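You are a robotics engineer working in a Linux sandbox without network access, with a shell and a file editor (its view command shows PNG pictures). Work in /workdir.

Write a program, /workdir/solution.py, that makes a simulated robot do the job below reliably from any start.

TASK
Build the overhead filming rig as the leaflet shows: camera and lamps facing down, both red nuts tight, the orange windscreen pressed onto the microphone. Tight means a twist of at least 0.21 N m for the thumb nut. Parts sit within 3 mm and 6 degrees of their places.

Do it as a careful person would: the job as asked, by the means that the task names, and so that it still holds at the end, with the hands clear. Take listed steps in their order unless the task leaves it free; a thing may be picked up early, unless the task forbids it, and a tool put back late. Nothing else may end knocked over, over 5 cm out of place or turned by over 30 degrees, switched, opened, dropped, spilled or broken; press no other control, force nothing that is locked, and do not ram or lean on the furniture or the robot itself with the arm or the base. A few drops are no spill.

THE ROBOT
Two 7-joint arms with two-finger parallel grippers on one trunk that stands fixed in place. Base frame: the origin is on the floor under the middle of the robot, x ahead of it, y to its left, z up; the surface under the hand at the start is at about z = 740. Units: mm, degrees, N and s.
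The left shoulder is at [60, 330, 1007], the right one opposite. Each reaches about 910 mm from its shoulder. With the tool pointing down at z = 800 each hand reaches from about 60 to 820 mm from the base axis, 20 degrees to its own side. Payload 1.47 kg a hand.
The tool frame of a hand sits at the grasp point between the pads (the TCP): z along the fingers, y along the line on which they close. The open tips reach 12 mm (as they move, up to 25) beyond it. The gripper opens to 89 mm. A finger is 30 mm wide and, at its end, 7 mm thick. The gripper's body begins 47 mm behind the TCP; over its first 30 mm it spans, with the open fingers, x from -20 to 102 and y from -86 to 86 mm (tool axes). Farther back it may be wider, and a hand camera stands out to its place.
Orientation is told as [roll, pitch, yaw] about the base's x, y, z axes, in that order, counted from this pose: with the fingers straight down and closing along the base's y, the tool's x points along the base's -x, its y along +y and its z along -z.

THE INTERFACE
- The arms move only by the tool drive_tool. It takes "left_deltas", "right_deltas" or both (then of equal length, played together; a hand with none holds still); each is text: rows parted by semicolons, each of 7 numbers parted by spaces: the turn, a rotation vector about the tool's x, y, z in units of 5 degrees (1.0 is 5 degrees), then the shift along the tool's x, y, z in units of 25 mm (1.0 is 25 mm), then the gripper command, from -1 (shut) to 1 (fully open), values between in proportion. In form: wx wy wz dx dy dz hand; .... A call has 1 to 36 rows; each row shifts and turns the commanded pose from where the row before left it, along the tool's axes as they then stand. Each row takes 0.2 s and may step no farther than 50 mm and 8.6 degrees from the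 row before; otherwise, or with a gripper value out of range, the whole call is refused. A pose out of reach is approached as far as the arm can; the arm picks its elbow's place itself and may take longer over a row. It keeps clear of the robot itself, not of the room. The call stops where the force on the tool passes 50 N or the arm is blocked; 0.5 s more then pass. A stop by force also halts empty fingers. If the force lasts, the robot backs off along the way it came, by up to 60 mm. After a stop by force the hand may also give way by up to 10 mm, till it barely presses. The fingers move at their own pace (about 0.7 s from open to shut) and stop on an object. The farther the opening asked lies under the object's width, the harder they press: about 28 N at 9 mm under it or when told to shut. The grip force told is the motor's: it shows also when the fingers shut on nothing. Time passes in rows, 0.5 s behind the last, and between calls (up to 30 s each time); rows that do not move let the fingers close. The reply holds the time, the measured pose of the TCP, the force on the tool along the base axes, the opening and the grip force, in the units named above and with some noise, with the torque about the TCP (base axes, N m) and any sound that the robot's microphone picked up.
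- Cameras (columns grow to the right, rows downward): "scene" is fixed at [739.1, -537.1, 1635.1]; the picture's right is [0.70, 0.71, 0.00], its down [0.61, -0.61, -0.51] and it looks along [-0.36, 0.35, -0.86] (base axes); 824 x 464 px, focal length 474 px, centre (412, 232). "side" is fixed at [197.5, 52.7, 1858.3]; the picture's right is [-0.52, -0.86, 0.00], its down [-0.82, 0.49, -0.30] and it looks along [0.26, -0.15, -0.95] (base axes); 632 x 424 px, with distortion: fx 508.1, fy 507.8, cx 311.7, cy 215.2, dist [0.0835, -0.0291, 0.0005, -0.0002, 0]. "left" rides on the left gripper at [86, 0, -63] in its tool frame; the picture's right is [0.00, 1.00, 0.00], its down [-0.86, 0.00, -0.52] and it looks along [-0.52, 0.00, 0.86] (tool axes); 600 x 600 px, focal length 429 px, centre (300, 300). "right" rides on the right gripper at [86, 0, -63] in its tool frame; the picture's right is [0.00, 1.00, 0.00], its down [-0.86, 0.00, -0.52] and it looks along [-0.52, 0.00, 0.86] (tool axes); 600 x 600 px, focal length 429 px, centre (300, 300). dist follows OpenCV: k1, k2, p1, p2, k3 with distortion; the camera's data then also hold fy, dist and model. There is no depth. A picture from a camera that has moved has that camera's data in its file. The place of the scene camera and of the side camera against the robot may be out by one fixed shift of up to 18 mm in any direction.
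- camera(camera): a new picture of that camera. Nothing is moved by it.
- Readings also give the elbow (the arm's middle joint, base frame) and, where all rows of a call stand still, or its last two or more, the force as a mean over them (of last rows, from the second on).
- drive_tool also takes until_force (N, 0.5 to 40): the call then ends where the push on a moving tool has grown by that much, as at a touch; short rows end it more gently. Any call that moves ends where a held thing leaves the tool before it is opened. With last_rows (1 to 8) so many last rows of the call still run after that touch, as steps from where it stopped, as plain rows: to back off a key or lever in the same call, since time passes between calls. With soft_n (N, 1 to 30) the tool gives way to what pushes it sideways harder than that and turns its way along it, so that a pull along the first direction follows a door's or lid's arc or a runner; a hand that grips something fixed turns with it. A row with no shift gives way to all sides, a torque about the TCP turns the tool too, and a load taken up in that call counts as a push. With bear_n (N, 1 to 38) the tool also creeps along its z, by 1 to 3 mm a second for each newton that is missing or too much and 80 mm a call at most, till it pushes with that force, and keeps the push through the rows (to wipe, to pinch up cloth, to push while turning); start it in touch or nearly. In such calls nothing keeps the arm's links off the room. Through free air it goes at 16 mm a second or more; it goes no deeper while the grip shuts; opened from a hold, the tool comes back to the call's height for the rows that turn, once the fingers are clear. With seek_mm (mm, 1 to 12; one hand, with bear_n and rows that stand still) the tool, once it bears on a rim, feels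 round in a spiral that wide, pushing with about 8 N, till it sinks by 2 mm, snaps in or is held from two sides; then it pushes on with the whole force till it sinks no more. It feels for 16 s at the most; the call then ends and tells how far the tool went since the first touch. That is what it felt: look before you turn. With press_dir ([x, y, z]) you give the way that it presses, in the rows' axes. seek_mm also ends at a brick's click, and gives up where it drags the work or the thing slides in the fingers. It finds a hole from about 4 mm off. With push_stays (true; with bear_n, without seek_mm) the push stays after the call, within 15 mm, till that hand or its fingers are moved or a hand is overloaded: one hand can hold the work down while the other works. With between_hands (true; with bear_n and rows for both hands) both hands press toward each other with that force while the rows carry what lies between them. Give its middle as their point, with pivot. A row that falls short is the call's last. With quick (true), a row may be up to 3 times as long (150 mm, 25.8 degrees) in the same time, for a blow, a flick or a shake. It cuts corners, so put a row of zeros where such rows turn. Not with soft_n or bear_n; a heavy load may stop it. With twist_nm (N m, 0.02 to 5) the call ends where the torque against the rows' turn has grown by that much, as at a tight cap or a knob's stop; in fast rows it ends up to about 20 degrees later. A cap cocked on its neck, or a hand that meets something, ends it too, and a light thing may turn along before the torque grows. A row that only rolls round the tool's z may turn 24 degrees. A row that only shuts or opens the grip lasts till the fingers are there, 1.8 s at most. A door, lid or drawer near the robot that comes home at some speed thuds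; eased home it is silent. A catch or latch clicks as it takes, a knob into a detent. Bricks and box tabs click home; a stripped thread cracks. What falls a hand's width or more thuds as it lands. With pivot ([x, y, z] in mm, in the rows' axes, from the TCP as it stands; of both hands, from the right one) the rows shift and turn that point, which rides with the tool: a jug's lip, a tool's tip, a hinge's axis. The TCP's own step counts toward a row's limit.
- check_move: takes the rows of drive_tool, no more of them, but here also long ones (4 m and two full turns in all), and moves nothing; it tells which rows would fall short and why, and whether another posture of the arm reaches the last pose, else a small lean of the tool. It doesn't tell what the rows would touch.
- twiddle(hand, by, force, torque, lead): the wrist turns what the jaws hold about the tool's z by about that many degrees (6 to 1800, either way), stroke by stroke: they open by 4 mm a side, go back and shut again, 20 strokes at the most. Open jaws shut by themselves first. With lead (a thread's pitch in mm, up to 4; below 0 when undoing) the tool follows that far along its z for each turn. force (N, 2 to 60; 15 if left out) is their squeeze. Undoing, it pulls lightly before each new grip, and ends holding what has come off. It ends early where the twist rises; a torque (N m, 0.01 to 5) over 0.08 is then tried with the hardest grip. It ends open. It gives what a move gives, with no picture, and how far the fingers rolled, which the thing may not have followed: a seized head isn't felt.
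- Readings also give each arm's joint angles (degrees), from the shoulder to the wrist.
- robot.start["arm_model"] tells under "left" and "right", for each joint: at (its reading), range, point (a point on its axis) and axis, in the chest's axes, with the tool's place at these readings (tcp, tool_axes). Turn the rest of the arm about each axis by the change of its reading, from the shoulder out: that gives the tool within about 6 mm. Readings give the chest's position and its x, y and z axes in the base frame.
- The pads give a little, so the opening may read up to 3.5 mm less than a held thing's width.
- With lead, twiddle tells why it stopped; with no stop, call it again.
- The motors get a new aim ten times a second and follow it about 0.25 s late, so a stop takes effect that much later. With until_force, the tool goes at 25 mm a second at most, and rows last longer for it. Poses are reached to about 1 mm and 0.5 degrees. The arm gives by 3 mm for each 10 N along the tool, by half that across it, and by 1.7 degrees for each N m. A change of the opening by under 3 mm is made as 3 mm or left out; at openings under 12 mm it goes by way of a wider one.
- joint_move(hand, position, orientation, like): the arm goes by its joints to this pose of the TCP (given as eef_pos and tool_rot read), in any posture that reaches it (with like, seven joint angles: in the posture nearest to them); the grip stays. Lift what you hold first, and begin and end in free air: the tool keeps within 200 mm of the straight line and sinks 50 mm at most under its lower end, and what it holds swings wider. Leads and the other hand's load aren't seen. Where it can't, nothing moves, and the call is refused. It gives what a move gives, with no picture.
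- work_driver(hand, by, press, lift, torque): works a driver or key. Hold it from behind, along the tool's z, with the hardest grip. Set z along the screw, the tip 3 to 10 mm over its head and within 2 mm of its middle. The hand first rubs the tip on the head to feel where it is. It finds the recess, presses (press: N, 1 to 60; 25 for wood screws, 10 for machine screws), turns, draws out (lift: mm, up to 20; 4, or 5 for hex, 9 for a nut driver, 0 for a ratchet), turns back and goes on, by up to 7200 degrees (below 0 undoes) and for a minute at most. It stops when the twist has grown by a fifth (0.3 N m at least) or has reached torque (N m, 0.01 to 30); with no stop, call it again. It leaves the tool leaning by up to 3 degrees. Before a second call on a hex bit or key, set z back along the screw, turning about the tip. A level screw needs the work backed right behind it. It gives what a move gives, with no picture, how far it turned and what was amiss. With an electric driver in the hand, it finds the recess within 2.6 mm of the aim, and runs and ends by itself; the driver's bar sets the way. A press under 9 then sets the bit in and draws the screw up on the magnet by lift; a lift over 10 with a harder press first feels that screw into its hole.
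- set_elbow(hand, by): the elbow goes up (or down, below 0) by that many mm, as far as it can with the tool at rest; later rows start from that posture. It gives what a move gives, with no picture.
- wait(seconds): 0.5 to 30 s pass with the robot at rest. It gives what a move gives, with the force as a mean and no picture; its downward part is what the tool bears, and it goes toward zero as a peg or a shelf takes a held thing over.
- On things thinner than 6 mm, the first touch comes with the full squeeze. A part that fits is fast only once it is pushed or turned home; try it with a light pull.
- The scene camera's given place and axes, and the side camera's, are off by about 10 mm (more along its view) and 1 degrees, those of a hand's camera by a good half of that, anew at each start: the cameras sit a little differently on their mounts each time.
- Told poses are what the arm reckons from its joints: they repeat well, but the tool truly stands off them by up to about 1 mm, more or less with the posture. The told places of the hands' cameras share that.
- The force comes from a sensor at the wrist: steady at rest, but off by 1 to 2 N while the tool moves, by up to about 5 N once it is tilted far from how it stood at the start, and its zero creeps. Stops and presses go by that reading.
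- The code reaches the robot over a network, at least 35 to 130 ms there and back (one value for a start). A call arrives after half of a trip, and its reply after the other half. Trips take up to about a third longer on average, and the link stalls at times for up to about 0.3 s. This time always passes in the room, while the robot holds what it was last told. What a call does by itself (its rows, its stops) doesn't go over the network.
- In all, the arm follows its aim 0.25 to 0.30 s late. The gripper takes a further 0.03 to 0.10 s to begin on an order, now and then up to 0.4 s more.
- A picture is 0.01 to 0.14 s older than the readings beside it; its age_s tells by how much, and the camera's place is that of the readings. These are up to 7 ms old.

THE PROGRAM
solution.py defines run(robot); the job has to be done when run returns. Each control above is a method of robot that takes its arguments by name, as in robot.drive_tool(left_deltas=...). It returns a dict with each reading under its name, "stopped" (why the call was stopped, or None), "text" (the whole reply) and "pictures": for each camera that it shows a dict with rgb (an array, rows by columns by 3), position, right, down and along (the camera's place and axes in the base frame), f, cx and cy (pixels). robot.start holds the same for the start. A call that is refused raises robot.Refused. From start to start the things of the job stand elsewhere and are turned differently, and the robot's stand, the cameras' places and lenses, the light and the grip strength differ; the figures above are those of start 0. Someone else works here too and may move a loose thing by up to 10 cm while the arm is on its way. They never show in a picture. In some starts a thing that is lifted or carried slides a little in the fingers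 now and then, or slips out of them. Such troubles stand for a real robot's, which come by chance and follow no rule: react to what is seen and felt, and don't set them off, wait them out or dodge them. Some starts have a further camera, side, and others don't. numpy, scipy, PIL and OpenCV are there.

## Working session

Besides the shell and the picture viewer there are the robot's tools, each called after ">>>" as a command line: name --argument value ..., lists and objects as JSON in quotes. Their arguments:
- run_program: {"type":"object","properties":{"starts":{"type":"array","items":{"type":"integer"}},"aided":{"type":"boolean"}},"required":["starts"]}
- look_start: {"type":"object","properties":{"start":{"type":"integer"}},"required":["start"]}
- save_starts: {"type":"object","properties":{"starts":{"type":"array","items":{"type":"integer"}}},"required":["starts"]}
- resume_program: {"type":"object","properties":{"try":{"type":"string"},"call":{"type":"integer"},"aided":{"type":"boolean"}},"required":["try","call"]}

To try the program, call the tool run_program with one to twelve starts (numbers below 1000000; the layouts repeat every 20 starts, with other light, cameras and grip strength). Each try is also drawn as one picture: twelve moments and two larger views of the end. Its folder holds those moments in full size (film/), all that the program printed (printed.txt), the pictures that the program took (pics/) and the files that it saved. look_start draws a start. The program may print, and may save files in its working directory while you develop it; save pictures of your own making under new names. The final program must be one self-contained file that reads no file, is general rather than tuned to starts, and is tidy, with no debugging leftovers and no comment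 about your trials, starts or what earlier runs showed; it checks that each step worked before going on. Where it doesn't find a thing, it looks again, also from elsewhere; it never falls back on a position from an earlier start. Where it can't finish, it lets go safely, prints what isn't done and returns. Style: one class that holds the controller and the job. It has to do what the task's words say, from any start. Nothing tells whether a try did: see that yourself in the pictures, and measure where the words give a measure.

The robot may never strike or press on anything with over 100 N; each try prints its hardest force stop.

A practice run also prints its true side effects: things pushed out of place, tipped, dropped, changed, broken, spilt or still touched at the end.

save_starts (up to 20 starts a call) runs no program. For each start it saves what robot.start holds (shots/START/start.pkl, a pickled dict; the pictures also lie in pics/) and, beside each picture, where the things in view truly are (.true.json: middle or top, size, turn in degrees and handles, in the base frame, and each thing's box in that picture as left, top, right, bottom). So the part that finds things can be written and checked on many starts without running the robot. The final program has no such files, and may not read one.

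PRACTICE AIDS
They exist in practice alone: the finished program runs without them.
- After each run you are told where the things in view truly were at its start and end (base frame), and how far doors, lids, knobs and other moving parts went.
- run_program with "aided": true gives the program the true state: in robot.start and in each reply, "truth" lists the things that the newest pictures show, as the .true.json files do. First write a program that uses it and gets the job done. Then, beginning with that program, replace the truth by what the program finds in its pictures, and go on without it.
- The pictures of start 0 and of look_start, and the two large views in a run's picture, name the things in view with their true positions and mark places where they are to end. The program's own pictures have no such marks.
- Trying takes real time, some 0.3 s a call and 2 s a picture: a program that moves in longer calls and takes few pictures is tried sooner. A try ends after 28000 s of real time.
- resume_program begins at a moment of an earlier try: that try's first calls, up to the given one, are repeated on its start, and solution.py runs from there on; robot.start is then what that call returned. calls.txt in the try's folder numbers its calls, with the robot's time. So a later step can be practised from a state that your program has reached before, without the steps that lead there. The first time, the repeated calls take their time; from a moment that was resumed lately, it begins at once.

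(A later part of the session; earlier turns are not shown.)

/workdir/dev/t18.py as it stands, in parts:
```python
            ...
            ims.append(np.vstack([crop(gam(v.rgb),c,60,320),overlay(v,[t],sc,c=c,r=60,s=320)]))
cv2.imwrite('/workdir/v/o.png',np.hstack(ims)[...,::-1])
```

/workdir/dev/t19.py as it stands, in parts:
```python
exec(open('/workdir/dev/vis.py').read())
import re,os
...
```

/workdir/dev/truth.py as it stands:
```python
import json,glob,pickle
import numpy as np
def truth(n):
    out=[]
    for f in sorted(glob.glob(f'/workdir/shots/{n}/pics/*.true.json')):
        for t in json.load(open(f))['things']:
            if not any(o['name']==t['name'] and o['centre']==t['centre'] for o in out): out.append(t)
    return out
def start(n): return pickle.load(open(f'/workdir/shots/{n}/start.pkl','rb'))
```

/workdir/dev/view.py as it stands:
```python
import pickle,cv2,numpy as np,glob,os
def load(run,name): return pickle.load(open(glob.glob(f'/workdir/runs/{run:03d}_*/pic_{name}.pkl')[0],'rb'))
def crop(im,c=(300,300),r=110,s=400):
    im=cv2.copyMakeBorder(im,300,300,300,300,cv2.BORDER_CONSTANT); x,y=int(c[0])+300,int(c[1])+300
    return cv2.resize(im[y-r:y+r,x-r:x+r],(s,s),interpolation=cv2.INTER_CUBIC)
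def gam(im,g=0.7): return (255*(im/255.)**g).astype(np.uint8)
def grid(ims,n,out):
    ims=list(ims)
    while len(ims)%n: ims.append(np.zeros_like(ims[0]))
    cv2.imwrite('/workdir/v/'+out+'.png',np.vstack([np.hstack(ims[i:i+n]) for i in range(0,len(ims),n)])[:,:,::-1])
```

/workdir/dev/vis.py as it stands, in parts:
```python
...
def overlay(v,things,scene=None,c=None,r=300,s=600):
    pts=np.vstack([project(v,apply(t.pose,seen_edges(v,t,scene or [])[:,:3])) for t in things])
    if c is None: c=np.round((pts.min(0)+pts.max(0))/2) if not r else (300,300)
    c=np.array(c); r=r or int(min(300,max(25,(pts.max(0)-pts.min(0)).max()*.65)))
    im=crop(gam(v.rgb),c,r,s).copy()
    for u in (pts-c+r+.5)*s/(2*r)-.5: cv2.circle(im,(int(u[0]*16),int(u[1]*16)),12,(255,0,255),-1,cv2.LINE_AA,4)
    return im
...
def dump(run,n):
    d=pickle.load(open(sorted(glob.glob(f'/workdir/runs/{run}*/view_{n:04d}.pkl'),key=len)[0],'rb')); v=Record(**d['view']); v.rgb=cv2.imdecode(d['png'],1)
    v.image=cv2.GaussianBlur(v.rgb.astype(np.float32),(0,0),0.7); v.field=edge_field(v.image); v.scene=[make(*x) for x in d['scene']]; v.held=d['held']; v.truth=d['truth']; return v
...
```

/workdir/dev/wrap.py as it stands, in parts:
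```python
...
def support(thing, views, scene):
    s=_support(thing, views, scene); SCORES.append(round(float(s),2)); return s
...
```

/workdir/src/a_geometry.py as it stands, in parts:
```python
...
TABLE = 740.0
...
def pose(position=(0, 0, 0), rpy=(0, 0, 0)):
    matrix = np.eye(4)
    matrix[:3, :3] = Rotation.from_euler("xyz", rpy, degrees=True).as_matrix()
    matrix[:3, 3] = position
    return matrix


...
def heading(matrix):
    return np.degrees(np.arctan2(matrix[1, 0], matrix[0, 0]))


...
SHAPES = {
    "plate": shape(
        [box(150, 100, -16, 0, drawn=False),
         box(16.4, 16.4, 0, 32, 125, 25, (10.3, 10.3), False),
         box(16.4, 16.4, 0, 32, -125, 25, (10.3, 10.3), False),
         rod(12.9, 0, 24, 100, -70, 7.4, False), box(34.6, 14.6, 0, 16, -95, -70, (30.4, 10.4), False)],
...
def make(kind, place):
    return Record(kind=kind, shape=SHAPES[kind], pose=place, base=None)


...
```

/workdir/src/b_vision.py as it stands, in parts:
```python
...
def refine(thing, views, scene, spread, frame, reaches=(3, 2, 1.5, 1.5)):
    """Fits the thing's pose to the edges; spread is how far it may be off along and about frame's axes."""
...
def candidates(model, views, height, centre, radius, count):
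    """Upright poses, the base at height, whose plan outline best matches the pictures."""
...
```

>>> run_program --starts '[20,21,22,23,24,26,27,28,29,31,32,33]' --aided true

```text
start 20: the program ran to its end; ended at 869 s after 569 calls; force stops 0; side effects: none; picture: runs/028_start20/film.png
truly, at the start (base frame, mm): filming plate middle [450.0, -28.0, 764.0], turned -176.0 degrees; camera bridge middle [477.0, 367.0, 757.0], turned 1.0 degrees; square post middle [520.0, 210.0, 833.0], turned -89.0 degrees; lamp diffuser middle [383.0, -296.0, 756.0], turned -85.0 degrees; puck lamp middle [488.0, -287.0, 764.0], turned -85.0 degrees; square post middle [521.0, 145.0, 833.0], turned -89.0 degrees; lamp diffuser middle [389.0, -371.0, 756.0], turned -85.0 degrees; puck lamp middle [494.0, -362.0, 764.0], turned -85.0 degrees; video camera middle [285.0, -324.0, 765.0], turned -85.0 degrees; camera battery middle [295.0, -439.0, 759.0], turned -85.0 degrees; sound recorder middle [449.0, -441.0, 770.0], turned 5.0 degrees; microphone middle [431.0, 143.0, 784.0], turned -89.0 degrees; thumb nut middle [294.0, 210.0, 752.0], turned -89.0 degrees; thumb nut middle [296.0, 142.0, 752.0], turned -89.0 degrees; microphone windscreen middle [380.0, 207.0, 761.0], turned -89.0 degrees; camera tray middle [394.0, -370.0, 748.0], turned -85.0 degrees
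truly, at the end (base frame, mm): filming plate middle [450.0, -28.0, 764.0], turned -176.0 degrees; camera bridge middle [453.0, -53.0, 924.0], turned -176.0 degrees; square post middle [328.0, -62.0, 845.0], turned -86.0 degrees; lamp diffuser middle [383.0, -296.0, 756.0], turned -85.0 degrees; puck lamp middle [488.0, -287.0, 764.0], turned -85.0 degrees; square post middle [577.0, -45.0, 845.0], turned -86.0 degrees; lamp diffuser middle [389.0, -371.0, 756.0], turned -85.0 degrees; puck lamp middle [494.0, -362.0, 764.0], turned -85.0 degrees; video camera middle [285.0, -324.0, 765.0], turned -85.0 degrees; camera battery middle [295.0, -439.0, 759.0], turned -85.0 degrees; sound recorder middle [540.0, 48.0, 782.0], turned 4.0 degrees; microphone middle [346.0, 35.0, 796.0], turned 155.0 degrees; thumb nut middle [295.0, 210.0, 752.0], turned -89.0 degrees; thumb nut middle [712.0, -87.0, 754.0], turned 114.0 degrees; microphone windscreen middle [346.0, 35.0, 836.0], turned -55.0 degrees; camera tray middle [394.0, -370.0, 748.0], turned -85.0 degrees
Trying again, as the microphone slipped in the fingers.
Trying again, as the nut slipped in the fingers.
Stopped, as the nut could not be found. Not fitted: 2 x nut, 2 x diffuser, 2 x lamp, 1 x camera, 1 x battery.

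start 21: the program ran to its end; ended at 2539 s after 1535 calls; force stops 0; side effects: none; picture: runs/028_start21/film.png
truly, at the start (base frame, mm): filming plate middle [535.0, 110.0, 764.0], turned -6.0 degrees; camera bridge middle [489.0, 567.0, 761.0], turned -40.0 degrees; square post middle [648.0, 418.0, 833.0], turned -89.0 degrees; lamp diffuser middle [544.0, -87.0, 756.0], turned -88.0 degrees; puck lamp middle [649.0, -84.0, 764.0], turned -88.0 degrees; square post middle [649.0, 353.0, 833.0], turned -89.0 degrees; lamp diffuser middle [546.0, -162.0, 756.0], turned -88.0 degrees; puck lamp middle [651.0, -159.0, 764.0], turned -88.0 degrees; video camera middle [445.0, -110.0, 765.0], turned -88.0 degrees; camera battery middle [448.0, -225.0, 759.0], turned -88.0 degrees; sound recorder middle [601.0, -235.0, 770.0], turned 2.0 degrees; microphone middle [559.0, 351.0, 784.0], turned -89.0 degrees; thumb nut middle [423.0, 418.0, 752.0], turned -89.0 degrees; thumb nut middle [424.0, 350.0, 752.0], turned -89.0 degrees; microphone windscreen middle [508.0, 415.0, 761.0], turned -89.0 degrees; camera tray middle [551.0, -162.0, 748.0], turned -88.0 degrees
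truly, at the end (base frame, mm): filming plate middle [535.0, 110.0, 764.0], turned -6.0 degrees; camera bridge middle [538.0, 134.0, 924.0], turned 174.0 degrees; square post middle [413.0, 148.0, 845.0], turned 82.0 degrees; lamp diffuser middle [607.0, 127.0, 920.0], turned -155.0 degrees; puck lamp middle [607.0, 127.0, 937.0], turned -95.0 degrees; square post middle [662.0, 121.0, 845.0], turned 173.0 degrees; lamp diffuser middle [468.0, 142.0, 920.0], turned -174.0 degrees; puck lamp middle [518.0, 135.0, 776.0], turned -87.0 degrees; video camera middle [445.0, -110.0, 765.0], turned -88.0 degrees; camera battery middle [448.0, -225.0, 759.0], turned -88.0 degrees; sound recorder middle [433.0, 50.0, 782.0], turned -6.0 degrees; microphone middle [626.0, 29.0, 796.0], turned -135.0 degrees; thumb nut middle [662.0, 121.0, 932.0], turned -49.0 degrees; thumb nut middle [413.0, 148.0, 932.0], turned -82.0 degrees; microphone windscreen middle [626.0, 29.0, 836.0], turned -16.0 degrees; frame tray middle [537.0, 436.0, 754.0], turned -89.0 degrees
Trying again, as the microphone slipped in the fingers.
Trying again, as the windscreen is no longer where it was.
Trying again, as the windscreen slipped in the fingers.
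Trying again, as the post slipped in the fingers.
Trying again, as the bridge slipped in the fingers.
Trying again, as the nut slipped in the fingers.
Trying again, as the diffuser slipped in the fingers.
Trying again, as the lamp slipped in the fingers.
Trying again, as the lamp slipped in the fingers.
Stopped, as the lamp could not be found. Not fitted: 1 x lamp, 1 x camera, 1 x battery.

start 22: the program ran to its end; ended at 746 s after 518 calls; force stops 0; side effects: none; picture: runs/028_start22/film.png
truly, at the start (base frame, mm): filming plate middle [574.0, 115.0, 764.0], turned 83.0 degrees; camera bridge middle [566.0, 500.0, 764.0], turned -1.0 degrees; square post middle [675.0, 414.0, 833.0], turned -91.0 degrees; lamp diffuser middle [554.0, -131.0, 756.0], turned -91.0 degrees; puck lamp middle [659.0, -133.0, 764.0], turned -91.0 degrees; square post middle [675.0, 349.0, 833.0], turned -91.0 degrees; lamp diffuser middle [553.0, -206.0, 756.0], turned -91.0 degrees; puck lamp middle [658.0, -208.0, 764.0], turned -91.0 degrees; video camera middle [454.0, -150.0, 765.0], turned -91.0 degrees; camera battery middle [452.0, -265.0, 759.0], turned -91.0 degrees; sound recorder middle [605.0, -282.0, 770.0], turned -1.0 degrees; microphone middle [585.0, 350.0, 784.0], turned -91.0 degrees; thumb nut middle [450.0, 421.0, 752.0], turned -91.0 degrees; thumb nut middle [450.0, 353.0, 752.0], turned -91.0 degrees; microphone windscreen middle [535.0, 415.0, 761.0], turned -91.0 degrees; camera tray middle [558.0, -206.0, 748.0], turned -91.0 degrees
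truly, at the end (base frame, mm): filming plate middle [574.0, 115.0, 764.0], turned 83.0 degrees; camera bridge middle [762.0, 273.0, 750.0], turned -7.0 degrees; square post middle [533.0, -5.0, 845.0], turned 173.0 degrees; lamp diffuser middle [554.0, -131.0, 756.0], turned -91.0 degrees; puck lamp middle [659.0, -133.0, 764.0], turned -91.0 degrees; square post middle [565.0, 243.0, 845.0], turned -97.0 degrees; lamp diffuser middle [553.0, -206.0, 756.0], turned -91.0 degrees; puck lamp middle [658.0, -208.0, 764.0], turned -91.0 degrees; video camera middle [454.0, -150.0, 765.0], turned -91.0 degrees; camera battery middle [452.0, -265.0, 759.0], turned -91.0 degrees; sound recorder middle [631.0, 12.0, 782.0], turned 83.0 degrees; microphone middle [656.0, 206.0, 796.0], turned -150.0 degrees; thumb nut middle [450.0, 422.0, 752.0], turned -91.0 degrees; thumb nut middle [450.0, 354.0, 752.0], turned -91.0 degrees; microphone windscreen middle [656.0, 206.0, 836.0], turned -86.0 degrees; frame tray middle [565.0, 436.0, 754.0], turned -91.0 degrees
Trying again, as the windscreen is no longer where it was.
Trying again, as the bridge slipped in the fingers.
Trying again, as the fingers missed the bridge.
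Trying again, as the bridge is no longer where it was.
Trying again, as the fingers missed the bridge.
Trying again, as the fingers missed the bridge.
Trying again, as the fingers missed the bridge.
Trying again, as the fingers missed the bridge.
Trying again, as the fingers missed the bridge.
Trying again, as the fingers missed the bridge.
Trying again, as the fingers missed the bridge.
Trying again, as the fingers missed the bridge.
Trying again, as the fingers missed the bridge.
Stopped, as the bridge could not be found. Not fitted: 1 x bridge, 2 x nut, 2 x diffuser, 2 x lamp, 1 x camera, 1 x battery.

start 23: the program ran to its end; ended at 1945 s after 1161 calls; force stops 1, the hardest at 50 N; side effects: none; picture: runs/028_start23/film.png
truly, at the start (base frame, mm): filming plate middle [633.0, 74.0, 764.0], turned -178.0 degrees; camera bridge middle [496.0, 448.0, 764.0], turned -10.0 degrees; square post middle [542.0, 342.0, 833.0], turned -91.0 degrees; lamp diffuser middle [450.0, -206.0, 756.0], turned -90.0 degrees; puck lamp middle [555.0, -206.0, 764.0], turned -90.0 degrees; square post middle [541.0, 277.0, 833.0], turned -91.0 degrees; lamp diffuser middle [451.0, -281.0, 756.0], turned -90.0 degrees; puck lamp middle [556.0, -281.0, 764.0], turned -90.0 degrees; video camera middle [351.0, -227.0, 765.0], turned -90.0 degrees; camera battery middle [351.0, -342.0, 759.0], turned -90.0 degrees; sound recorder middle [504.0, -356.0, 770.0], turned 0.0 degrees; microphone middle [451.0, 278.0, 784.0], turned -91.0 degrees; thumb nut middle [318.0, 350.0, 752.0], turned -91.0 degrees; thumb nut middle [317.0, 282.0, 752.0], turned -91.0 degrees; microphone windscreen middle [402.0, 344.0, 761.0], turned -91.0 degrees; camera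 tray middle [456.0, -281.0, 748.0], turned -90.0 degrees
truly, at the end (base frame, mm): filming plate middle [633.0, 74.0, 764.0], turned -178.0 degrees; camera bridge middle [635.0, 50.0, 924.0], turned -177.0 degrees; square post middle [510.0, 44.0, 845.0], turned -89.0 degrees; lamp diffuser middle [564.0, 48.0, 929.0], turned -75.0 degrees; puck lamp middle [555.0, -206.0, 764.0], turned -90.0 degrees; square post middle [759.0, 55.0, 845.0], turned 1.0 degrees; lamp diffuser middle [705.0, 53.0, 920.0], turned -132.0 degrees; puck lamp middle [556.0, -281.0, 764.0], turned -90.0 degrees; video camera middle [351.0, -227.0, 765.0], turned -90.0 degrees; camera battery middle [351.0, -342.0, 759.0], turned -90.0 degrees; sound recorder middle [726.0, 148.0, 782.0], turned -178.0 degrees; microphone middle [531.0, 140.0, 796.0], turned -146.0 degrees; thumb nut middle [510.0, 44.0, 932.0], turned 139.0 degrees; thumb nut middle [759.0, 55.0, 932.0], turned -8.0 degrees; microphone windscreen middle [531.0, 140.0, 836.0], turned -102.0 degrees; frame tray middle [433.0, 363.0, 754.0], turned -91.0 degrees
Trying again, as the recorder slipped in the fingers.
Trying again, as the nut is no longer where it was.
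Trying again, as the diffuser slipped in the fingers.
Trying again, as the diffuser slipped in the fingers.
Stopped, as the diffuser could not be found. Not fitted: 1 x diffuser, 2 x lamp, 1 x camera, 1 x battery.

start 24: the program ran to its end; ended at 1511 s after 704 calls; force stops 0; side effects: none; picture: runs/028_start24/film.png
truly, at the start (base frame, mm): filming plate middle [451.0, -71.0, 764.0], turned -11.0 degrees; camera bridge middle [449.0, 328.0, 764.0], turned -11.0 degrees; square post middle [565.0, 232.0, 833.0], turned -84.0 degrees; lamp diffuser middle [446.0, -269.0, 756.0], turned -91.0 degrees; puck lamp middle [551.0, -271.0, 764.0], turned -91.0 degrees; square post middle [572.0, 167.0, 833.0], turned -84.0 degrees; lamp diffuser middle [445.0, -344.0, 756.0], turned -91.0 degrees; puck lamp middle [550.0, -346.0, 764.0], turned -91.0 degrees; video camera middle [346.0, -287.0, 765.0], turned -91.0 degrees; camera battery middle [344.0, -402.0, 759.0], turned -91.0 degrees; sound recorder middle [497.0, -420.0, 770.0], turned -1.0 degrees; microphone middle [482.0, 158.0, 784.0], turned -84.0 degrees; thumb nut middle [341.0, 214.0, 752.0], turned -84.0 degrees; thumb nut middle [348.0, 146.0, 752.0], turned -84.0 degrees; microphone windscreen middle [426.0, 217.0, 761.0], turned -84.0 degrees; camera tray middle [450.0, -344.0, 748.0], turned -91.0 degrees
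truly, at the end (base frame, mm): filming plate middle [451.0, -71.0, 764.0], turned -11.0 degrees; camera bridge middle [452.0, 313.0, 764.0], turned -15.0 degrees; square post middle [563.0, 201.0, 833.0], turned -88.0 degrees; lamp diffuser middle [446.0, -269.0, 756.0], turned -91.0 degrees; puck lamp middle [560.0, -265.0, 764.0], turned -91.0 degrees; square post middle [578.0, -70.0, 845.0], turned 169.0 degrees; lamp diffuser middle [445.0, -344.0, 756.0], turned -91.0 degrees; puck lamp middle [550.0, -346.0, 764.0], turned -91.0 degrees; video camera middle [346.0, -287.0, 765.0], turned -91.0 degrees; camera battery middle [344.0, -402.0, 759.0], turned -91.0 degrees; sound recorder middle [344.0, -121.0, 782.0], turned -11.0 degrees; microphone middle [535.0, -158.0, 796.0], turned -102.0 degrees; thumb nut middle [337.0, 205.0, 752.0], turned -88.0 degrees; thumb nut middle [340.0, 137.0, 752.0], turned -88.0 degrees; microphone windscreen middle [535.0, -158.0, 837.0], turned 25.0 degrees; camera tray middle [450.0, -344.0, 748.0], turned -91.0 degrees
Trying again, as the recorder slipped in the fingers.
Trying again, as the post slipped in the fingers.
Stopped, as the post could not be found. Not fitted: 1 x bridge, 1 x post, 2 x nut, 2 x diffuser, 2 x lamp, 1 x camera, 1 x battery.

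start 26: the program ran to its end; ended at 47 s after 27 calls; force stops 0; side effects: none; picture: runs/028_start26/film.png
truly, at the start (base frame, mm): filming plate middle [543.0, -92.0, 764.0], turned 1.0 degrees; camera bridge middle [628.0, 309.0, 763.0], turned -30.0 degrees; square post middle [667.0, 167.0, 833.0], turned -94.0 degrees; lamp diffuser middle [541.0, -275.0, 756.0], turned -89.0 degrees; puck lamp middle [646.0, -273.0, 764.0], turned -89.0 degrees; square post middle [663.0, 102.0, 833.0], turned -94.0 degrees; lamp diffuser middle [543.0, -350.0, 756.0], turned -89.0 degrees; puck lamp middle [648.0, -348.0, 764.0], turned -89.0 degrees; video camera middle [442.0, -297.0, 765.0], turned -89.0 degrees; camera battery middle [444.0, -412.0, 759.0], turned -89.0 degrees; sound recorder middle [597.0, -424.0, 770.0], turned 1.0 degrees; microphone middle [573.0, 108.0, 784.0], turned -94.0 degrees; thumb nut middle [442.0, 186.0, 752.0], turned -94.0 degrees; thumb nut middle [438.0, 118.0, 752.0], turned -94.0 degrees; microphone windscreen middle [527.0, 176.0, 761.0], turned -94.0 degrees; camera tray middle [548.0, -350.0, 748.0], turned -89.0 degrees
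truly, at the end (base frame, mm): filming plate middle [543.0, -92.0, 764.0], turned 1.0 degrees; camera bridge middle [628.0, 309.0, 763.0], turned -30.0 degrees; square post middle [667.0, 167.0, 833.0], turned -94.0 degrees; lamp diffuser middle [541.0, -275.0, 756.0], turned -89.0 degrees; puck lamp middle [646.0, -273.0, 764.0], turned -89.0 degrees; square post middle [663.0, 102.0, 833.0], turned -94.0 degrees; lamp diffuser middle [543.0, -350.0, 756.0], turned -89.0 degrees; puck lamp middle [648.0, -348.0, 764.0], turned -89.0 degrees; video camera middle [442.0, -297.0, 765.0], turned -89.0 degrees; camera battery middle [444.0, -412.0, 759.0], turned -89.0 degrees; sound recorder middle [597.0, -424.0, 770.0], turned 1.0 degrees; microphone middle [573.0, 108.0, 784.0], turned -94.0 degrees; thumb nut middle [442.0, 186.0, 752.0], turned -94.0 degrees; thumb nut middle [438.0, 118.0, 752.0], turned -94.0 degrees; microphone windscreen middle [527.0, 176.0, 761.0], turned -94.0 degrees; camera tray middle [548.0, -350.0, 748.0], turned -89.0 degrees
Stopped, as the left camera could not be calibrated. Not fitted: 1 x bridge, 2 x post, 1 x microphone, 1 x windscreen, 2 x nut, 1 x recorder, 2 x diffuser, 2 x lamp, 1 x camera, 1 x battery.

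start 27: the program ran to its end; ended at 2415 s after 1389 calls; force stops 0; side effects: none; picture: runs/028_start27/film.png
truly, at the start (base frame, mm): filming plate middle [448.0, 49.0, 764.0], turned -91.0 degrees; camera bridge middle [547.0, 449.0, 762.0], turned 178.0 degrees; square post middle [579.0, 351.0, 833.0], turned -100.0 degrees; lamp diffuser middle [444.0, -201.0, 756.0], turned -90.0 degrees; puck lamp middle [549.0, -201.0, 764.0], turned -90.0 degrees; square post middle [567.0, 287.0, 833.0], turned -100.0 degrees; lamp diffuser middle [444.0, -276.0, 756.0], turned -90.0 degrees; puck lamp middle [549.0, -276.0, 764.0], turned -90.0 degrees; video camera middle [344.0, -221.0, 765.0], turned -90.0 degrees; camera battery middle [344.0, -336.0, 759.0], turned -90.0 degrees; sound recorder middle [497.0, -351.0, 770.0], turned 0.0 degrees; microphone middle [478.0, 304.0, 784.0], turned -100.0 degrees; thumb nut middle [358.0, 397.0, 752.0], turned -100.0 degrees; thumb nut middle [346.0, 330.0, 752.0], turned -100.0 degrees; microphone windscreen middle [441.0, 377.0, 761.0], turned -100.0 degrees; camera tray middle [449.0, -276.0, 748.0], turned -90.0 degrees
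truly, at the end (base frame, mm): filming plate middle [448.0, 49.0, 764.0], turned -91.0 degrees; camera bridge middle [473.0, 49.0, 924.0], turned 89.0 degrees; square post middle [471.0, -76.0, 845.0], turned -93.0 degrees; lamp diffuser middle [476.0, 119.0, 920.0], turned -77.0 degrees; puck lamp middle [476.0, 119.0, 937.0], turned 163.0 degrees; square post middle [475.0, 174.0, 845.0], turned 88.0 degrees; lamp diffuser middle [472.0, -22.0, 920.0], turned -54.0 degrees; puck lamp middle [850.0, 170.0, 760.0], turned 160.0 degrees; video camera middle [344.0, -221.0, 765.0], turned -90.0 degrees; camera battery middle [344.0, -336.0, 759.0], turned -90.0 degrees; sound recorder middle [380.0, 146.0, 782.0], turned 88.0 degrees; microphone middle [376.0, -49.0, 796.0], turned -24.0 degrees; thumb nut middle [471.0, -76.0, 932.0], turned -174.0 degrees; thumb nut middle [475.0, 174.0, 932.0], turned -135.0 degrees; microphone windscreen middle [376.0, -49.0, 836.0], turned 49.0 degrees; frame tray middle [474.0, 391.0, 754.0], turned -100.0 degrees
Trying again, as the microphone slipped in the fingers.
Trying again, as the windscreen slipped in the fingers.
Trying again, as the post slipped in the fingers.
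Trying again, as the bridge slipped in the fingers.
Trying again, as the nut slipped in the fingers.
Trying again, as the nut slipped in the fingers.
Trying again, as the lamp slipped in the fingers.
Trying again, as no hand can take the lamp where it lies.
Trying again, as no hand can take the lamp where it lies.
Trying again, as no hand can take the lamp where it lies.
Trying again, as no hand can take the lamp where it lies.
Trying again, as no hand can take the lamp where it lies.
Trying again, as no hand can take the lamp where it lies.
Trying again, as no hand can take the lamp where it lies.
Trying again, as no hand can take the lamp where it lies.
Trying again, as no hand can take the lamp where it lies.
Trying again, as no hand can take the lamp where it lies.
Trying again, as no hand can take the lamp where it lies.
Stopped, as the lamp could not be fitted. Not fitted: 1 x lamp, 1 x camera, 1 x battery.

start 28: the program ran to its end; ended at 527 s after 297 calls; force stops 0; side effects: none; picture: runs/028_start28/film.png
truly, at the start (base frame, mm): filming plate middle [629.0, -72.0, 764.0], turned -93.0 degrees; camera bridge middle [552.0, 353.0, 761.0], turned 1.0 degrees; square post middle [709.0, 211.0, 833.0], turned -89.0 degrees; lamp diffuser middle [599.0, -314.0, 756.0], turned -88.0 degrees; puck lamp middle [704.0, -312.0, 764.0], turned -88.0 degrees; square post middle [710.0, 146.0, 833.0], turned -89.0 degrees; lamp diffuser middle [601.0, -389.0, 756.0], turned -88.0 degrees; puck lamp middle [706.0, -387.0, 764.0], turned -88.0 degrees; video camera middle [499.0, -337.0, 765.0], turned -88.0 degrees; camera battery middle [502.0, -452.0, 759.0], turned -88.0 degrees; sound recorder middle [656.0, -463.0, 770.0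], turned 2.0 degrees; microphone middle [620.0, 144.0, 784.0], turned -89.0 degrees; thumb nut middle [484.0, 211.0, 752.0], turned -89.0 degrees; thumb nut middle [485.0, 143.0, 752.0], turned -89.0 degrees; microphone windscreen middle [569.0, 208.0, 761.0], turned -89.0 degrees; camera tray middle [606.0, -389.0, 748.0], turned -88.0 degrees
truly, at the end (base frame, mm): filming plate middle [629.0, -72.0, 764.0], turned -93.0 degrees; camera bridge middle [552.0, 353.0, 761.0], turned 1.0 degrees; square post middle [691.0, -119.0, 770.0], turned 127.0 degrees; lamp diffuser middle [599.0, -314.0, 756.0], turned -88.0 degrees; puck lamp middle [704.0, -312.0, 764.0], turned -88.0 degrees; square post middle [660.0, 51.0, 845.0], turned -93.0 degrees; lamp diffuser middle [601.0, -389.0, 756.0], turned -88.0 degrees; puck lamp middle [706.0, -387.0, 764.0], turned -88.0 degrees; video camera middle [499.0, -337.0, 765.0], turned -88.0 degrees; camera battery middle [502.0, -452.0, 759.0], turned -88.0 degrees; sound recorder middle [564.0, 26.0, 782.0], turned 87.0 degrees; microphone middle [554.0, -169.0, 796.0], turned -47.0 degrees; thumb nut middle [484.0, 211.0, 752.0], turned -89.0 degrees; thumb nut middle [485.0, 143.0, 752.0], turned -89.0 degrees; microphone windscreen middle [555.0, -169.0, 836.0], turned 150.0 degrees; camera tray middle [606.0, -389.0, 748.0], turned -88.0 degrees
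Trying again, as the windscreen slipped in the fingers.
Trying again, as the post slipped in the fingers.
Trying again, as no hand can take the post where it lies.
Trying again, as no hand can take the post where it lies.
Trying again, as no hand can take the post where it lies.
Trying again, as no hand can take the post where it lies.
Trying again, as no hand can take the post where it lies.
Trying again, as no hand can take the post where it lies.
Trying again, as no hand can take the post where it lies.
Trying again, as no hand can take the post where it lies.
Trying again, as no hand can take the post where it lies.
Trying again, as no hand can take the post where it lies.
Trying again, as no hand can take the post where it lies.
Stopped, as the post could not be fitted. Not fitted: 1 x bridge, 1 x post, 2 x nut, 2 x diffuser, 2 x lamp, 1 x camera, 1 x battery.

start 29: the program ran to its end; ended at 1618 s after 747 calls; force stops 1, the hardest at 50 N; side effects: none; picture: runs/028_start29/film.png
truly, at the start (base frame, mm): filming plate middle [444.0, 19.0, 764.0], turned -88.0 degrees; camera bridge middle [467.0, 441.0, 762.0], turned -157.0 degrees; square post middle [525.0, 301.0, 833.0], turned -92.0 degrees; lamp diffuser middle [403.0, -218.0, 756.0], turned -90.0 degrees; puck lamp middle [508.0, -218.0, 764.0], turned -90.0 degrees; square post middle [522.0, 236.0, 833.0], turned -92.0 degrees; lamp diffuser middle [403.0, -293.0, 756.0], turned -90.0 degrees; puck lamp middle [508.0, -293.0, 764.0], turned -90.0 degrees; video camera middle [303.0, -238.0, 765.0], turned -90.0 degrees; camera battery middle [303.0, -353.0, 759.0], turned -90.0 degrees; sound recorder middle [456.0, -368.0, 770.0], turned 0.0 degrees; microphone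 middle [432.0, 240.0, 784.0], turned -92.0 degrees; thumb nut middle [300.0, 315.0, 752.0], turned -92.0 degrees; thumb nut middle [298.0, 247.0, 752.0], turned -92.0 degrees; microphone windscreen middle [385.0, 307.0, 761.0], turned -92.0 degrees; camera tray middle [408.0, -293.0, 748.0], turned -90.0 degrees
truly, at the end (base frame, mm): filming plate middle [444.0, 19.0, 764.0], turned -88.0 degrees; camera bridge middle [467.0, 441.0, 762.0], turned -157.0 degrees; square post middle [525.0, 301.0, 833.0], turned -92.0 degrees; lamp diffuser middle [403.0, -218.0, 756.0], turned -90.0 degrees; puck lamp middle [508.0, -218.0, 764.0], turned -90.0 degrees; square post middle [472.0, -105.0, 845.0], turned -178.0 degrees; lamp diffuser middle [403.0, -293.0, 756.0], turned -90.0 degrees; puck lamp middle [508.0, -293.0, 764.0], turned -90.0 degrees; video camera middle [303.0, -238.0, 765.0], turned -90.0 degrees; camera battery middle [303.0, -353.0, 759.0], turned -90.0 degrees; sound recorder middle [371.0, 112.0, 782.0], turned 91.0 degrees; microphone middle [376.0, -83.0, 796.0], turned -28.0 degrees; thumb nut middle [300.0, 315.0, 752.0], turned -92.0 degrees; thumb nut middle [298.0, 247.0, 752.0], turned -92.0 degrees; microphone windscreen middle [376.0, -83.0, 836.0], turned 121.0 degrees; frame tray middle [416.0, 325.0, 754.0], turned -92.0 degrees
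Trying again, as the windscreen slipped in the fingers.
Trying again, as the post slipped in the fingers.
Trying again, as the post is no longer where it was.
Trying again, as the post is no longer where it was.
Trying again, as no hand can take the post where it lies.
Trying again, as no hand can take the post where it lies.
Trying again, as no hand can take the post where it lies.
Trying again, as no hand can take the post where it lies.
Trying again, as no hand can take the post where it lies.
Trying again, as no hand can take the post where it lies.
Trying again, as no hand can take the post where it lies.
Trying again, as no hand can take the post where it lies.
Trying again, as no hand can take the post where it lies.
Stopped, as the post could not be fitted. Not fitted: 1 x bridge, 1 x post, 2 x nut, 2 x diffuser, 2 x lamp, 1 x camera, 1 x battery.

start 31: the program ran to its end; ended at 1165 s after 725 calls; force stops 0; side effects: none; picture: runs/028_start31/film.png
truly, at the start (base frame, mm): filming plate middle [526.0, 63.0, 764.0], turned -89.0 degrees; camera bridge middle [678.0, 382.0, 757.0], turned -94.0 degrees; square post middle [606.0, 396.0, 833.0], turned -94.0 degrees; lamp diffuser middle [501.0, -195.0, 756.0], turned -89.0 degrees; puck lamp middle [606.0, -194.0, 764.0], turned -89.0 degrees; square post middle [602.0, 331.0, 833.0], turned -94.0 degrees; lamp diffuser middle [502.0, -270.0, 756.0], turned -89.0 degrees; puck lamp middle [607.0, -269.0, 764.0], turned -89.0 degrees; video camera middle [402.0, -217.0, 765.0], turned -89.0 degrees; camera battery middle [403.0, -332.0, 759.0], turned -89.0 degrees; sound recorder middle [556.0, -344.0, 770.0], turned 1.0 degrees; microphone middle [512.0, 337.0, 784.0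], turned -94.0 degrees; thumb nut middle [382.0, 415.0, 752.0], turned -94.0 degrees; thumb nut middle [378.0, 347.0, 752.0], turned -94.0 degrees; microphone windscreen middle [467.0, 405.0, 761.0], turned -94.0 degrees; camera tray middle [507.0, -270.0, 748.0], turned -89.0 degrees
truly, at the end (base frame, mm): filming plate middle [526.0, 63.0, 764.0], turned -89.0 degrees; camera bridge middle [549.0, 63.0, 925.0], turned -88.0 degrees; square post middle [547.0, 188.0, 845.0], turned -179.0 degrees; lamp diffuser middle [501.0, -195.0, 756.0], turned -89.0 degrees; puck lamp middle [606.0, -194.0, 764.0], turned -89.0 degrees; square post middle [554.0, -62.0, 845.0], turned -180.0 degrees; lamp diffuser middle [502.0, -270.0, 756.0], turned -89.0 degrees; puck lamp middle [607.0, -269.0, 764.0], turned -89.0 degrees; video camera middle [402.0, -217.0, 765.0], turned -89.0 degrees; camera battery middle [403.0, -332.0, 759.0], turned -89.0 degrees; sound recorder middle [454.0, 157.0, 782.0], turned 92.0 degrees; microphone middle [458.0, -39.0, 796.0], turned 77.0 degrees; thumb nut middle [344.0, 340.0, 758.0], turned 176.0 degrees; thumb nut middle [554.0, -62.0, 932.0], turned 128.0 degrees; microphone windscreen middle [458.0, -39.0, 836.0], turned -166.0 degrees; frame tray middle [498.0, 423.0, 754.0], turned -94.0 degrees
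Trying again, as the recorder slipped in the fingers.
Trying again, as the post slipped in the fingers.
Trying again, as the nut is no longer where it was.
Trying again, as the nut slipped in the fingers.
Stopped, as the nut could not be found. Not fitted: 1 x nut, 2 x diffuser, 2 x lamp, 1 x camera, 1 x battery.

start 32: the program ran to its end; ended at 2515 s after 1456 calls; force stops 0; side effects: rig lamp1 was dropped, not set down; rig bridge was dropped, not set down; rig post0 was dropped, not set down; picture: runs/028_start32/film.png
truly, at the start (base frame, mm): filming plate middle [585.0, -38.0, 764.0], turned -94.0 degrees; camera bridge middle [523.0, 399.0, 763.0], turned -24.0 degrees; square post middle [655.0, 263.0, 833.0], turned -92.0 degrees; lamp diffuser middle [553.0, -274.0, 756.0], turned -92.0 degrees; puck lamp middle [658.0, -278.0, 764.0], turned -92.0 degrees; square post middle [653.0, 198.0, 833.0], turned -92.0 degrees; lamp diffuser middle [550.0, -349.0, 756.0], turned -92.0 degrees; puck lamp middle [655.0, -353.0, 764.0], turned -92.0 degrees; video camera middle [453.0, -290.0, 765.0], turned -92.0 degrees; camera battery middle [448.0, -405.0, 759.0], turned -92.0 degrees; sound recorder middle [601.0, -426.0, 770.0], turned -2.0 degrees; microphone middle [563.0, 201.0, 784.0], turned -92.0 degrees; thumb nut middle [430.0, 275.0, 752.0], turned -92.0 degrees; thumb nut middle [428.0, 207.0, 752.0], turned -92.0 degrees; microphone windscreen middle [515.0, 268.0, 761.0], turned -92.0 degrees; camera tray middle [555.0, -349.0, 748.0], turned -92.0 degrees
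truly, at the end (base frame, mm): filming plate middle [585.0, -38.0, 764.0], turned -94.0 degrees; camera bridge middle [611.0, -40.0, 924.0], turned 86.0 degrees; square post middle [601.0, -165.0, 845.0], turned -96.0 degrees; lamp diffuser middle [616.0, 31.0, 920.0], turned 170.0 degrees; puck lamp middle [616.0, 31.0, 937.0], turned -127.0 degrees; square post middle [620.0, 85.0, 845.0], turned -96.0 degrees; lamp diffuser middle [606.0, -109.0, 920.0], turned 21.0 degrees; puck lamp middle [606.0, -109.0, 937.0], turned 113.0 degrees; video camera middle [611.0, -39.0, 933.0], turned -94.0 degrees; camera battery middle [577.0, -42.0, 771.0], turned -110.0 degrees; sound recorder middle [523.0, 62.0, 782.0], turned 86.0 degrees; microphone middle [508.0, -133.0, 796.0], turned 146.0 degrees; thumb nut middle [601.0, -164.0, 932.0], turned 57.0 degrees; thumb nut middle [620.0, 84.0, 932.0], turned -170.0 degrees; microphone windscreen middle [508.0, -133.0, 836.0], turned -46.0 degrees; camera tray middle [555.0, -349.0, 748.0], turned -92.0 degrees
Trying again, as the microphone slipped in the fingers.
Trying again, as the windscreen slipped in the fingers.
Trying again, as the post slipped in the fingers.
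Trying again, as the bridge slipped in the fingers.
Trying again, as the nut slipped in the fingers.
Trying again, as the diffuser slipped in the fingers.
Trying again, as the diffuser is no longer where it was.
Trying again, as the diffuser slipped in the fingers.
Trying again, as the lamp slipped in the fingers.
Trying again, as the camera slipped in the fingers.
Trying again, as the battery slipped in the fingers.
Trying again, as no clear way leads there.
Trying again, as no clear way leads there.
Trying again, as no clear way leads there.
Trying again, as no clear way leads there.
Trying again, as no clear way leads there.
Trying again, as no clear way leads there.
Trying again, as no clear way leads there.
Trying again, as no clear way leads there.
Trying again, as no clear way leads there.
Trying again, as no clear way leads there.
Trying again, as no clear way leads there.
Stopped, as the battery could not be fitted. Not fitted: 1 x battery.

start 33: the program ran to its end; ended at 736 s after 470 calls; force stops 0; side effects: none; picture: runs/028_start33/film.png
truly, at the start (base frame, mm): filming plate middle [460.0, 47.0, 764.0], turned -176.0 degrees; camera bridge middle [449.0, 439.0, 764.0], turned -15.0 degrees; square post middle [563.0, 330.0, 833.0], turned -89.0 degrees; lamp diffuser middle [452.0, -154.0, 756.0], turned -90.0 degrees; puck lamp middle [557.0, -153.0, 764.0], turned -90.0 degrees; square post middle [564.0, 265.0, 833.0], turned -89.0 degrees; lamp diffuser middle [453.0, -229.0, 756.0], turned -90.0 degrees; puck lamp middle [558.0, -228.0, 764.0], turned -90.0 degrees; video camera middle [352.0, -175.0, 765.0], turned -90.0 degrees; camera battery middle [353.0, -290.0, 759.0], turned -90.0 degrees; sound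 recorder middle [506.0, -304.0, 770.0], turned 0.0 degrees; microphone middle [474.0, 264.0, 784.0], turned -89.0 degrees; thumb nut middle [338.0, 332.0, 752.0], turned -89.0 degrees; thumb nut middle [339.0, 264.0, 752.0], turned -89.0 degrees; microphone windscreen middle [423.0, 328.0, 761.0], turned -89.0 degrees; frame tray middle [453.0, 348.0, 754.0], turned -89.0 degrees
truly, at the end (base frame, mm): filming plate middle [460.0, 47.0, 764.0], turned -176.0 degrees; camera bridge middle [457.0, 21.0, 942.0], turned -178.0 degrees; square post middle [586.0, 30.0, 845.0], turned -176.0 degrees; lamp diffuser middle [452.0, -154.0, 756.0], turned -90.0 degrees; puck lamp middle [557.0, -153.0, 764.0], turned -90.0 degrees; square post middle [336.0, 14.0, 845.0], turned 4.0 degrees; lamp diffuser middle [453.0, -229.0, 756.0], turned -90.0 degrees; puck lamp middle [558.0, -228.0, 764.0], turned -90.0 degrees; video camera middle [352.0, -175.0, 765.0], turned -90.0 degrees; camera battery middle [353.0, -290.0, 759.0], turned -90.0 degrees; sound recorder middle [550.0, 123.0, 782.0], turned 4.0 degrees; microphone middle [355.0, 110.0, 796.0], turned -101.0 degrees; thumb nut middle [338.0, 332.0, 752.0], turned -89.0 degrees; thumb nut middle [339.0, 264.0, 752.0], turned -89.0 degrees; microphone windscreen middle [355.0, 110.0, 836.0], turned 124.0 degrees; frame tray middle [453.0, 348.0, 754.0], turned -89.0 degrees
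Trying again, as the windscreen slipped in the fingers.
Trying again, as the post slipped in the fingers.
Trying again, as the bridge slipped in the fingers.
Stopped, as the bridge could not be found. Not fitted: 1 x bridge, 2 x nut, 2 x diffuser, 2 x lamp, 1 x camera, 1 x battery.
```

```bash
cd /workdir; dev/cl 028_start26 1 30 150; ls runs/028_start26
```

```text
 #1 l drive5 p[461.5,26.6,1119.6] [0.0,0.0,0.0] e[-0.3 0.4 -0.4] F[0.0,0.1,-0.3] T[-0.02,-0.01,0.0] w88.8
 #2 r drive8 p[441.0,-376.1,1120.4] [0.0,-0.1,-0.1] e[-0.2 0.2 0.4] F[-0.2,0.2,-0.3] T[-0.02,-0.03,-0.01] w88.8
 #3 r joint p[369.8,-399.8,1120.5] [0.1,0.2,179.9] e[-0.2 0.2 0.5] F[0.2,-0.1,-0.2] T[0.02,0.03,0.0] w88.8
 #4 l joint p[369.9,400.0,1120.1] [-0.1,0.0,-180.0] e[-0.1 0. 0.1] F[0.1,-0.2,0.0] T[0.03,0.02,0.0] w88.8
 #5 l joint p[498.7,57.2,1138.5] [0.6,34.5,148.7] e[-0.3 -0.5 0.2] F[0.2,0.2,0.1] T[0.01,0.06,-0.05] w88.8
 #7 picture
 #8 l joint p[567.2,-4.0,979.6] [-2.4,40.8,67.9] e[0.4 0. 0.3] F[0.1,-0.1,-0.1] T[-0.01,0.04,-0.03] w88.8
 #10 picture
 #11 l joint p[498.4,57.9,1138.2] [1.1,34.3,148.9] e[-0.6 0.2 -0.1] F[0.0,0.0,-0.1] T[0.02,0.02,-0.02] w88.8
 #13 picture
 #14 l joint p[566.2,-5.3,948.8] [-2.8,41.7,67.7] e[-0.1 0.5 0.1] F[0.2,0.1,0.0] T[-0.01,0.04,-0.03] w88.8
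 #16 picture
 #17 l joint p[498.6,57.5,1138.8] [0.9,34.1,148.8] e[-0.4 -0.2 0.5] F[0.2,-0.1,-0.1] T[0.02,0.03,-0.02] w88.8
 #19 picture
 #20 l joint p[566.8,-2.4,1019.5] [-2.1,39.5,68.1] e[-0.1 -0.1 0. ] F[0.1,0.2,-0.2] T[-0.03,0.03,-0.01] w88.8
 #22 picture
 #23 l joint p[499.1,57.3,1138.0] [0.9,34.6,148.6] e[ 0.1 -0.4 -0.3] F[0.2,0.1,0.0] T[0.01,0.05,-0.04] w88.8
 #25 picture
 #26 l wait {'seconds': 1.0} p[499.2,57.3,1138.0] [0.9,34.5,148.6] e[ 0.2 -0.4 -0.3] F[0.1,0.0,-0.1] T[0.0,0.04,-0.02] w88.8
 #27 l joint p[369.0,400.2,1120.3] [0.2,0.2,-179.8] e[-1. 0.2 0.3] F[0.0,-0.4,-0.1] T[0.06,0.0,0.0] w88.8
END
calls.txt
film
film.png
log.txt
pics
printed.txt
solution.py
view_0007.pkl
view_0010.pkl
view_0013.pkl
view_0016.pkl
view_0019.pkl
view_0022.pkl
view_0025.pkl
```

```bash
cd /workdir; cat > dev/show.py <<'E'
exec(open('/workdir/dev/vis.py').read())
run=sys.argv[1]; ims=[]
for n in map(int,sys.argv[2:]):
    v=dump(run,n); im=gam(v.rgb).copy(); cv2.putText(im,str(n),(4,20),0,.7,(255,255,0),2); ims.append(cv2.resize(im,(450,450),interpolation=cv2.INTER_AREA))
k=min(4,len(ims))
while len(ims)%k: ims.append(ims[0]*0)
cv2.imwrite('/workdir/v/o.png',np.vstack([np.hstack(ims[i:i+k]) for i in range(0,len(ims),k)])[...,::-1])
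E
python3 dev/show.py 028_start26 $(ls runs/028_start26 | grep view_ | sed -E 's/view_0*([0-9]+).pkl/\1/' | head -8)
```

```text
(no output)
```

View /workdir/v/o.png

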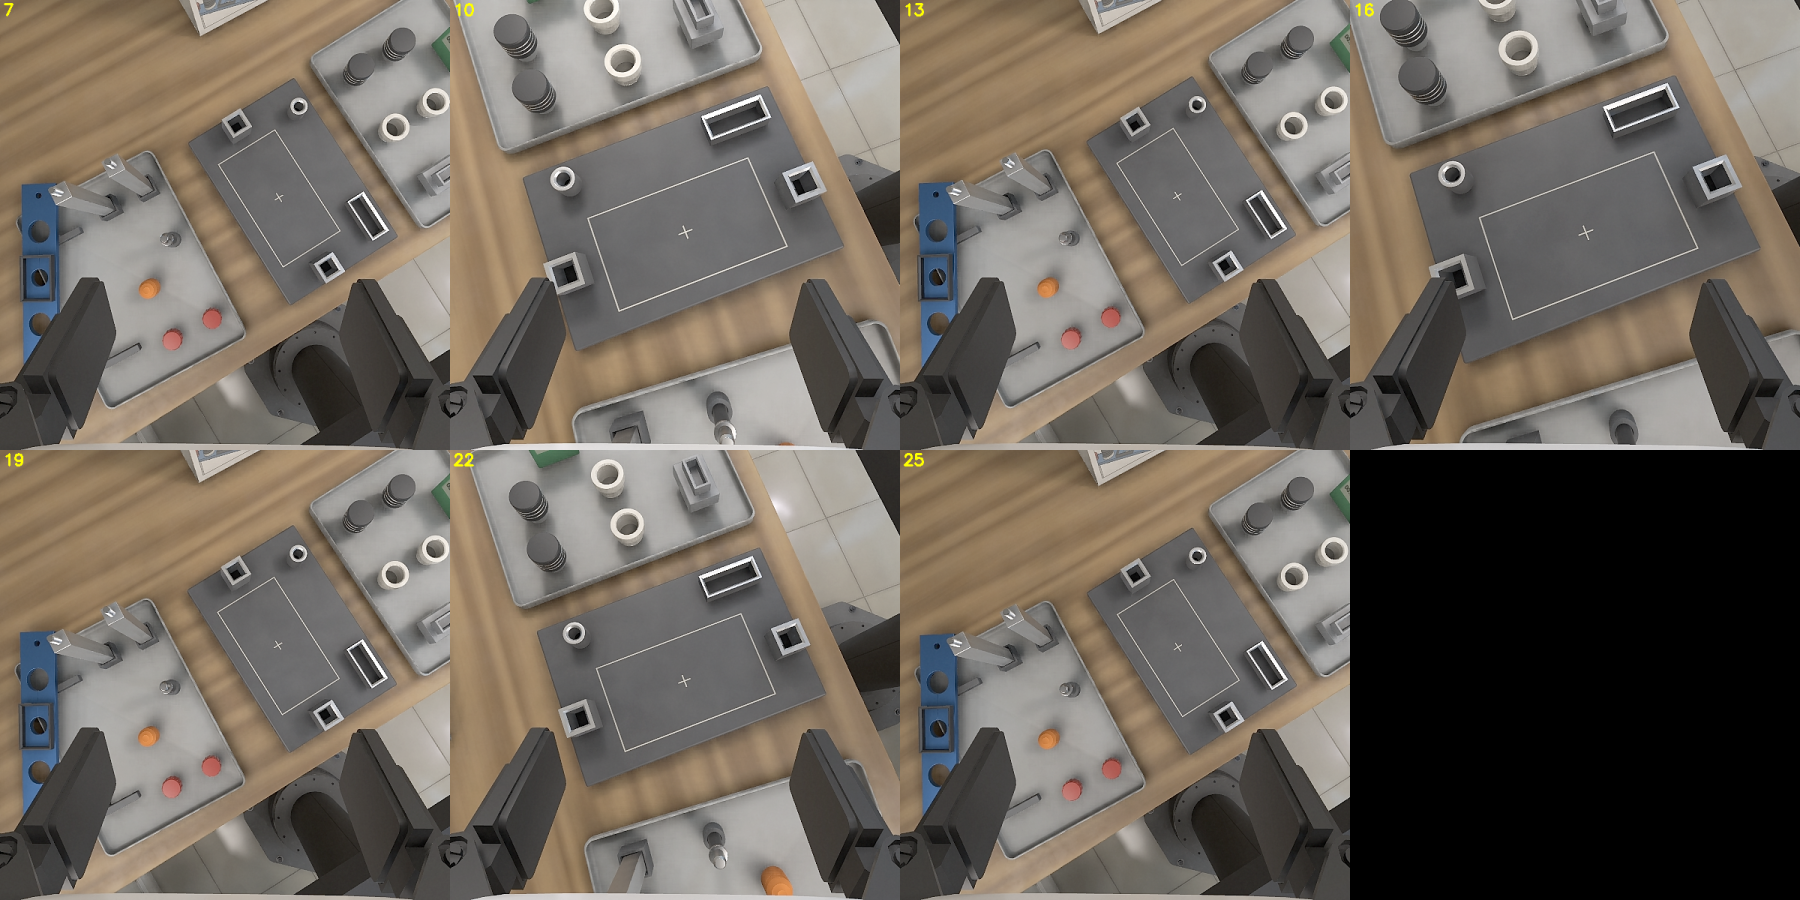

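```bash
cd /workdir; cat > dev/t20.py <<'E'
exec(open('/workdir/dev/vis.py').read())
ims=[]
for n in (7,10,16,22):
    v=dump('028_start26',n); c=np.array([543,-77,756.])
    for place in candidates(SHAPES['plate'],[v],TABLE+16,c,40,2):
        p=make('plate',place); refine(p,[v],[],[8,8,10,1,1,3],p.pose,(10,7,5,3,2,1.5)); s=support(p,[v],[])
        print(n,place[:3,3],round(heading(place),1),'->',p.pose[:3,3],round(heading(p.pose),1),round(s,2))
        if len(ims)<8 and s>.3: ims.append(overlay(v,[p],[],s=450))
ims=ims[:4]
cv2.imwrite('/workdir/v/o.png',np.hstack(ims)[...,::-1])
E
OMP_NUM_THREADS=1 python3 dev/t20.py
```

```text
7 [545. -45. 756.] 179.2 -> [545.17 -49.17 734.01] -179.6 0.65
7 [543. -95. 756.] 0.0 -> [545.5  -99.18 734.46] 0.4 0.97
7 [544.3 -95.  756. ] -0.8 -> [545.5  -99.17 734.46] 0.4 0.97
7 [543. -45. 756.] 180.0 -> [545.16 -49.17 734.01] -179.6 0.65
10 [533. -47. 756.] 179.2 -> [535.7  -48.35 742.51] -179.6 0.38
10 [535. -97. 756.] 2.5 -> [537.12 -98.14 741.61] 0.8 0.46
10 [532.3 -97.  756. ] -0.8 -> [534.87 -98.34 741.77] 0.1 0.39
10 [532.83 -47.05 756.  ] -177.5 -> [534.23 -47.23 746.37] -178.7 0.29
16 [545. -47. 756.] 179.2 -> [543.46 -47.59 751.75] 178.8 0.21
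16 [545. -99. 756.] 0.0 -> [543.37 -99.05 755.3 ] 0.0 0.26
16 [544.3 -97.  756. ] -0.8 -> [542.69 -97.83 750.95] -1.1 0.33
16 [545. -49. 756.] 180.0 -> [545.4  -49.11 757.52] -179.8 0.21
22 [543. -45. 756.] 179.2 -> [539.76 -47.16 739.8 ] 179.9 0.42
22 [543. -95. 756.] 0.0 -> [539.03 -97.3  737.26] -0.1 0.68
22 [542.3 -95.  756. ] -0.8 -> [539.35 -97.13 737.99] -0.2 0.66
22 [543. -45. 756.] 180.0 -> [539.72 -46.72 740.28] -179.9 0.45
```

```bash
cd /workdir; grep -h "^mount" runs/02[4-8]*/log.txt | sed -E 's/mount d\[([^]]*)\] r\[([^]]*)\].*/\1 \2/' | python3 -c "
import sys,numpy as np
np.set_printoptions(precision=1,suppress=True)
a=np.array([l.split() for l in sys.stdin],float); print(len(a),a.std(0),np.abs(a).max(0)); print(np.sort(np.abs(a[:,2]))[-10:])"
```

```text
90 [3.8 3.4 5.8 0.3 0.4 0.4] [ 9.   9.2 14.3  0.9  1.   1.2]
[ 9.6  9.8  9.8 10.1 10.1 10.4 10.4 11.8 12.1 14.3]
```

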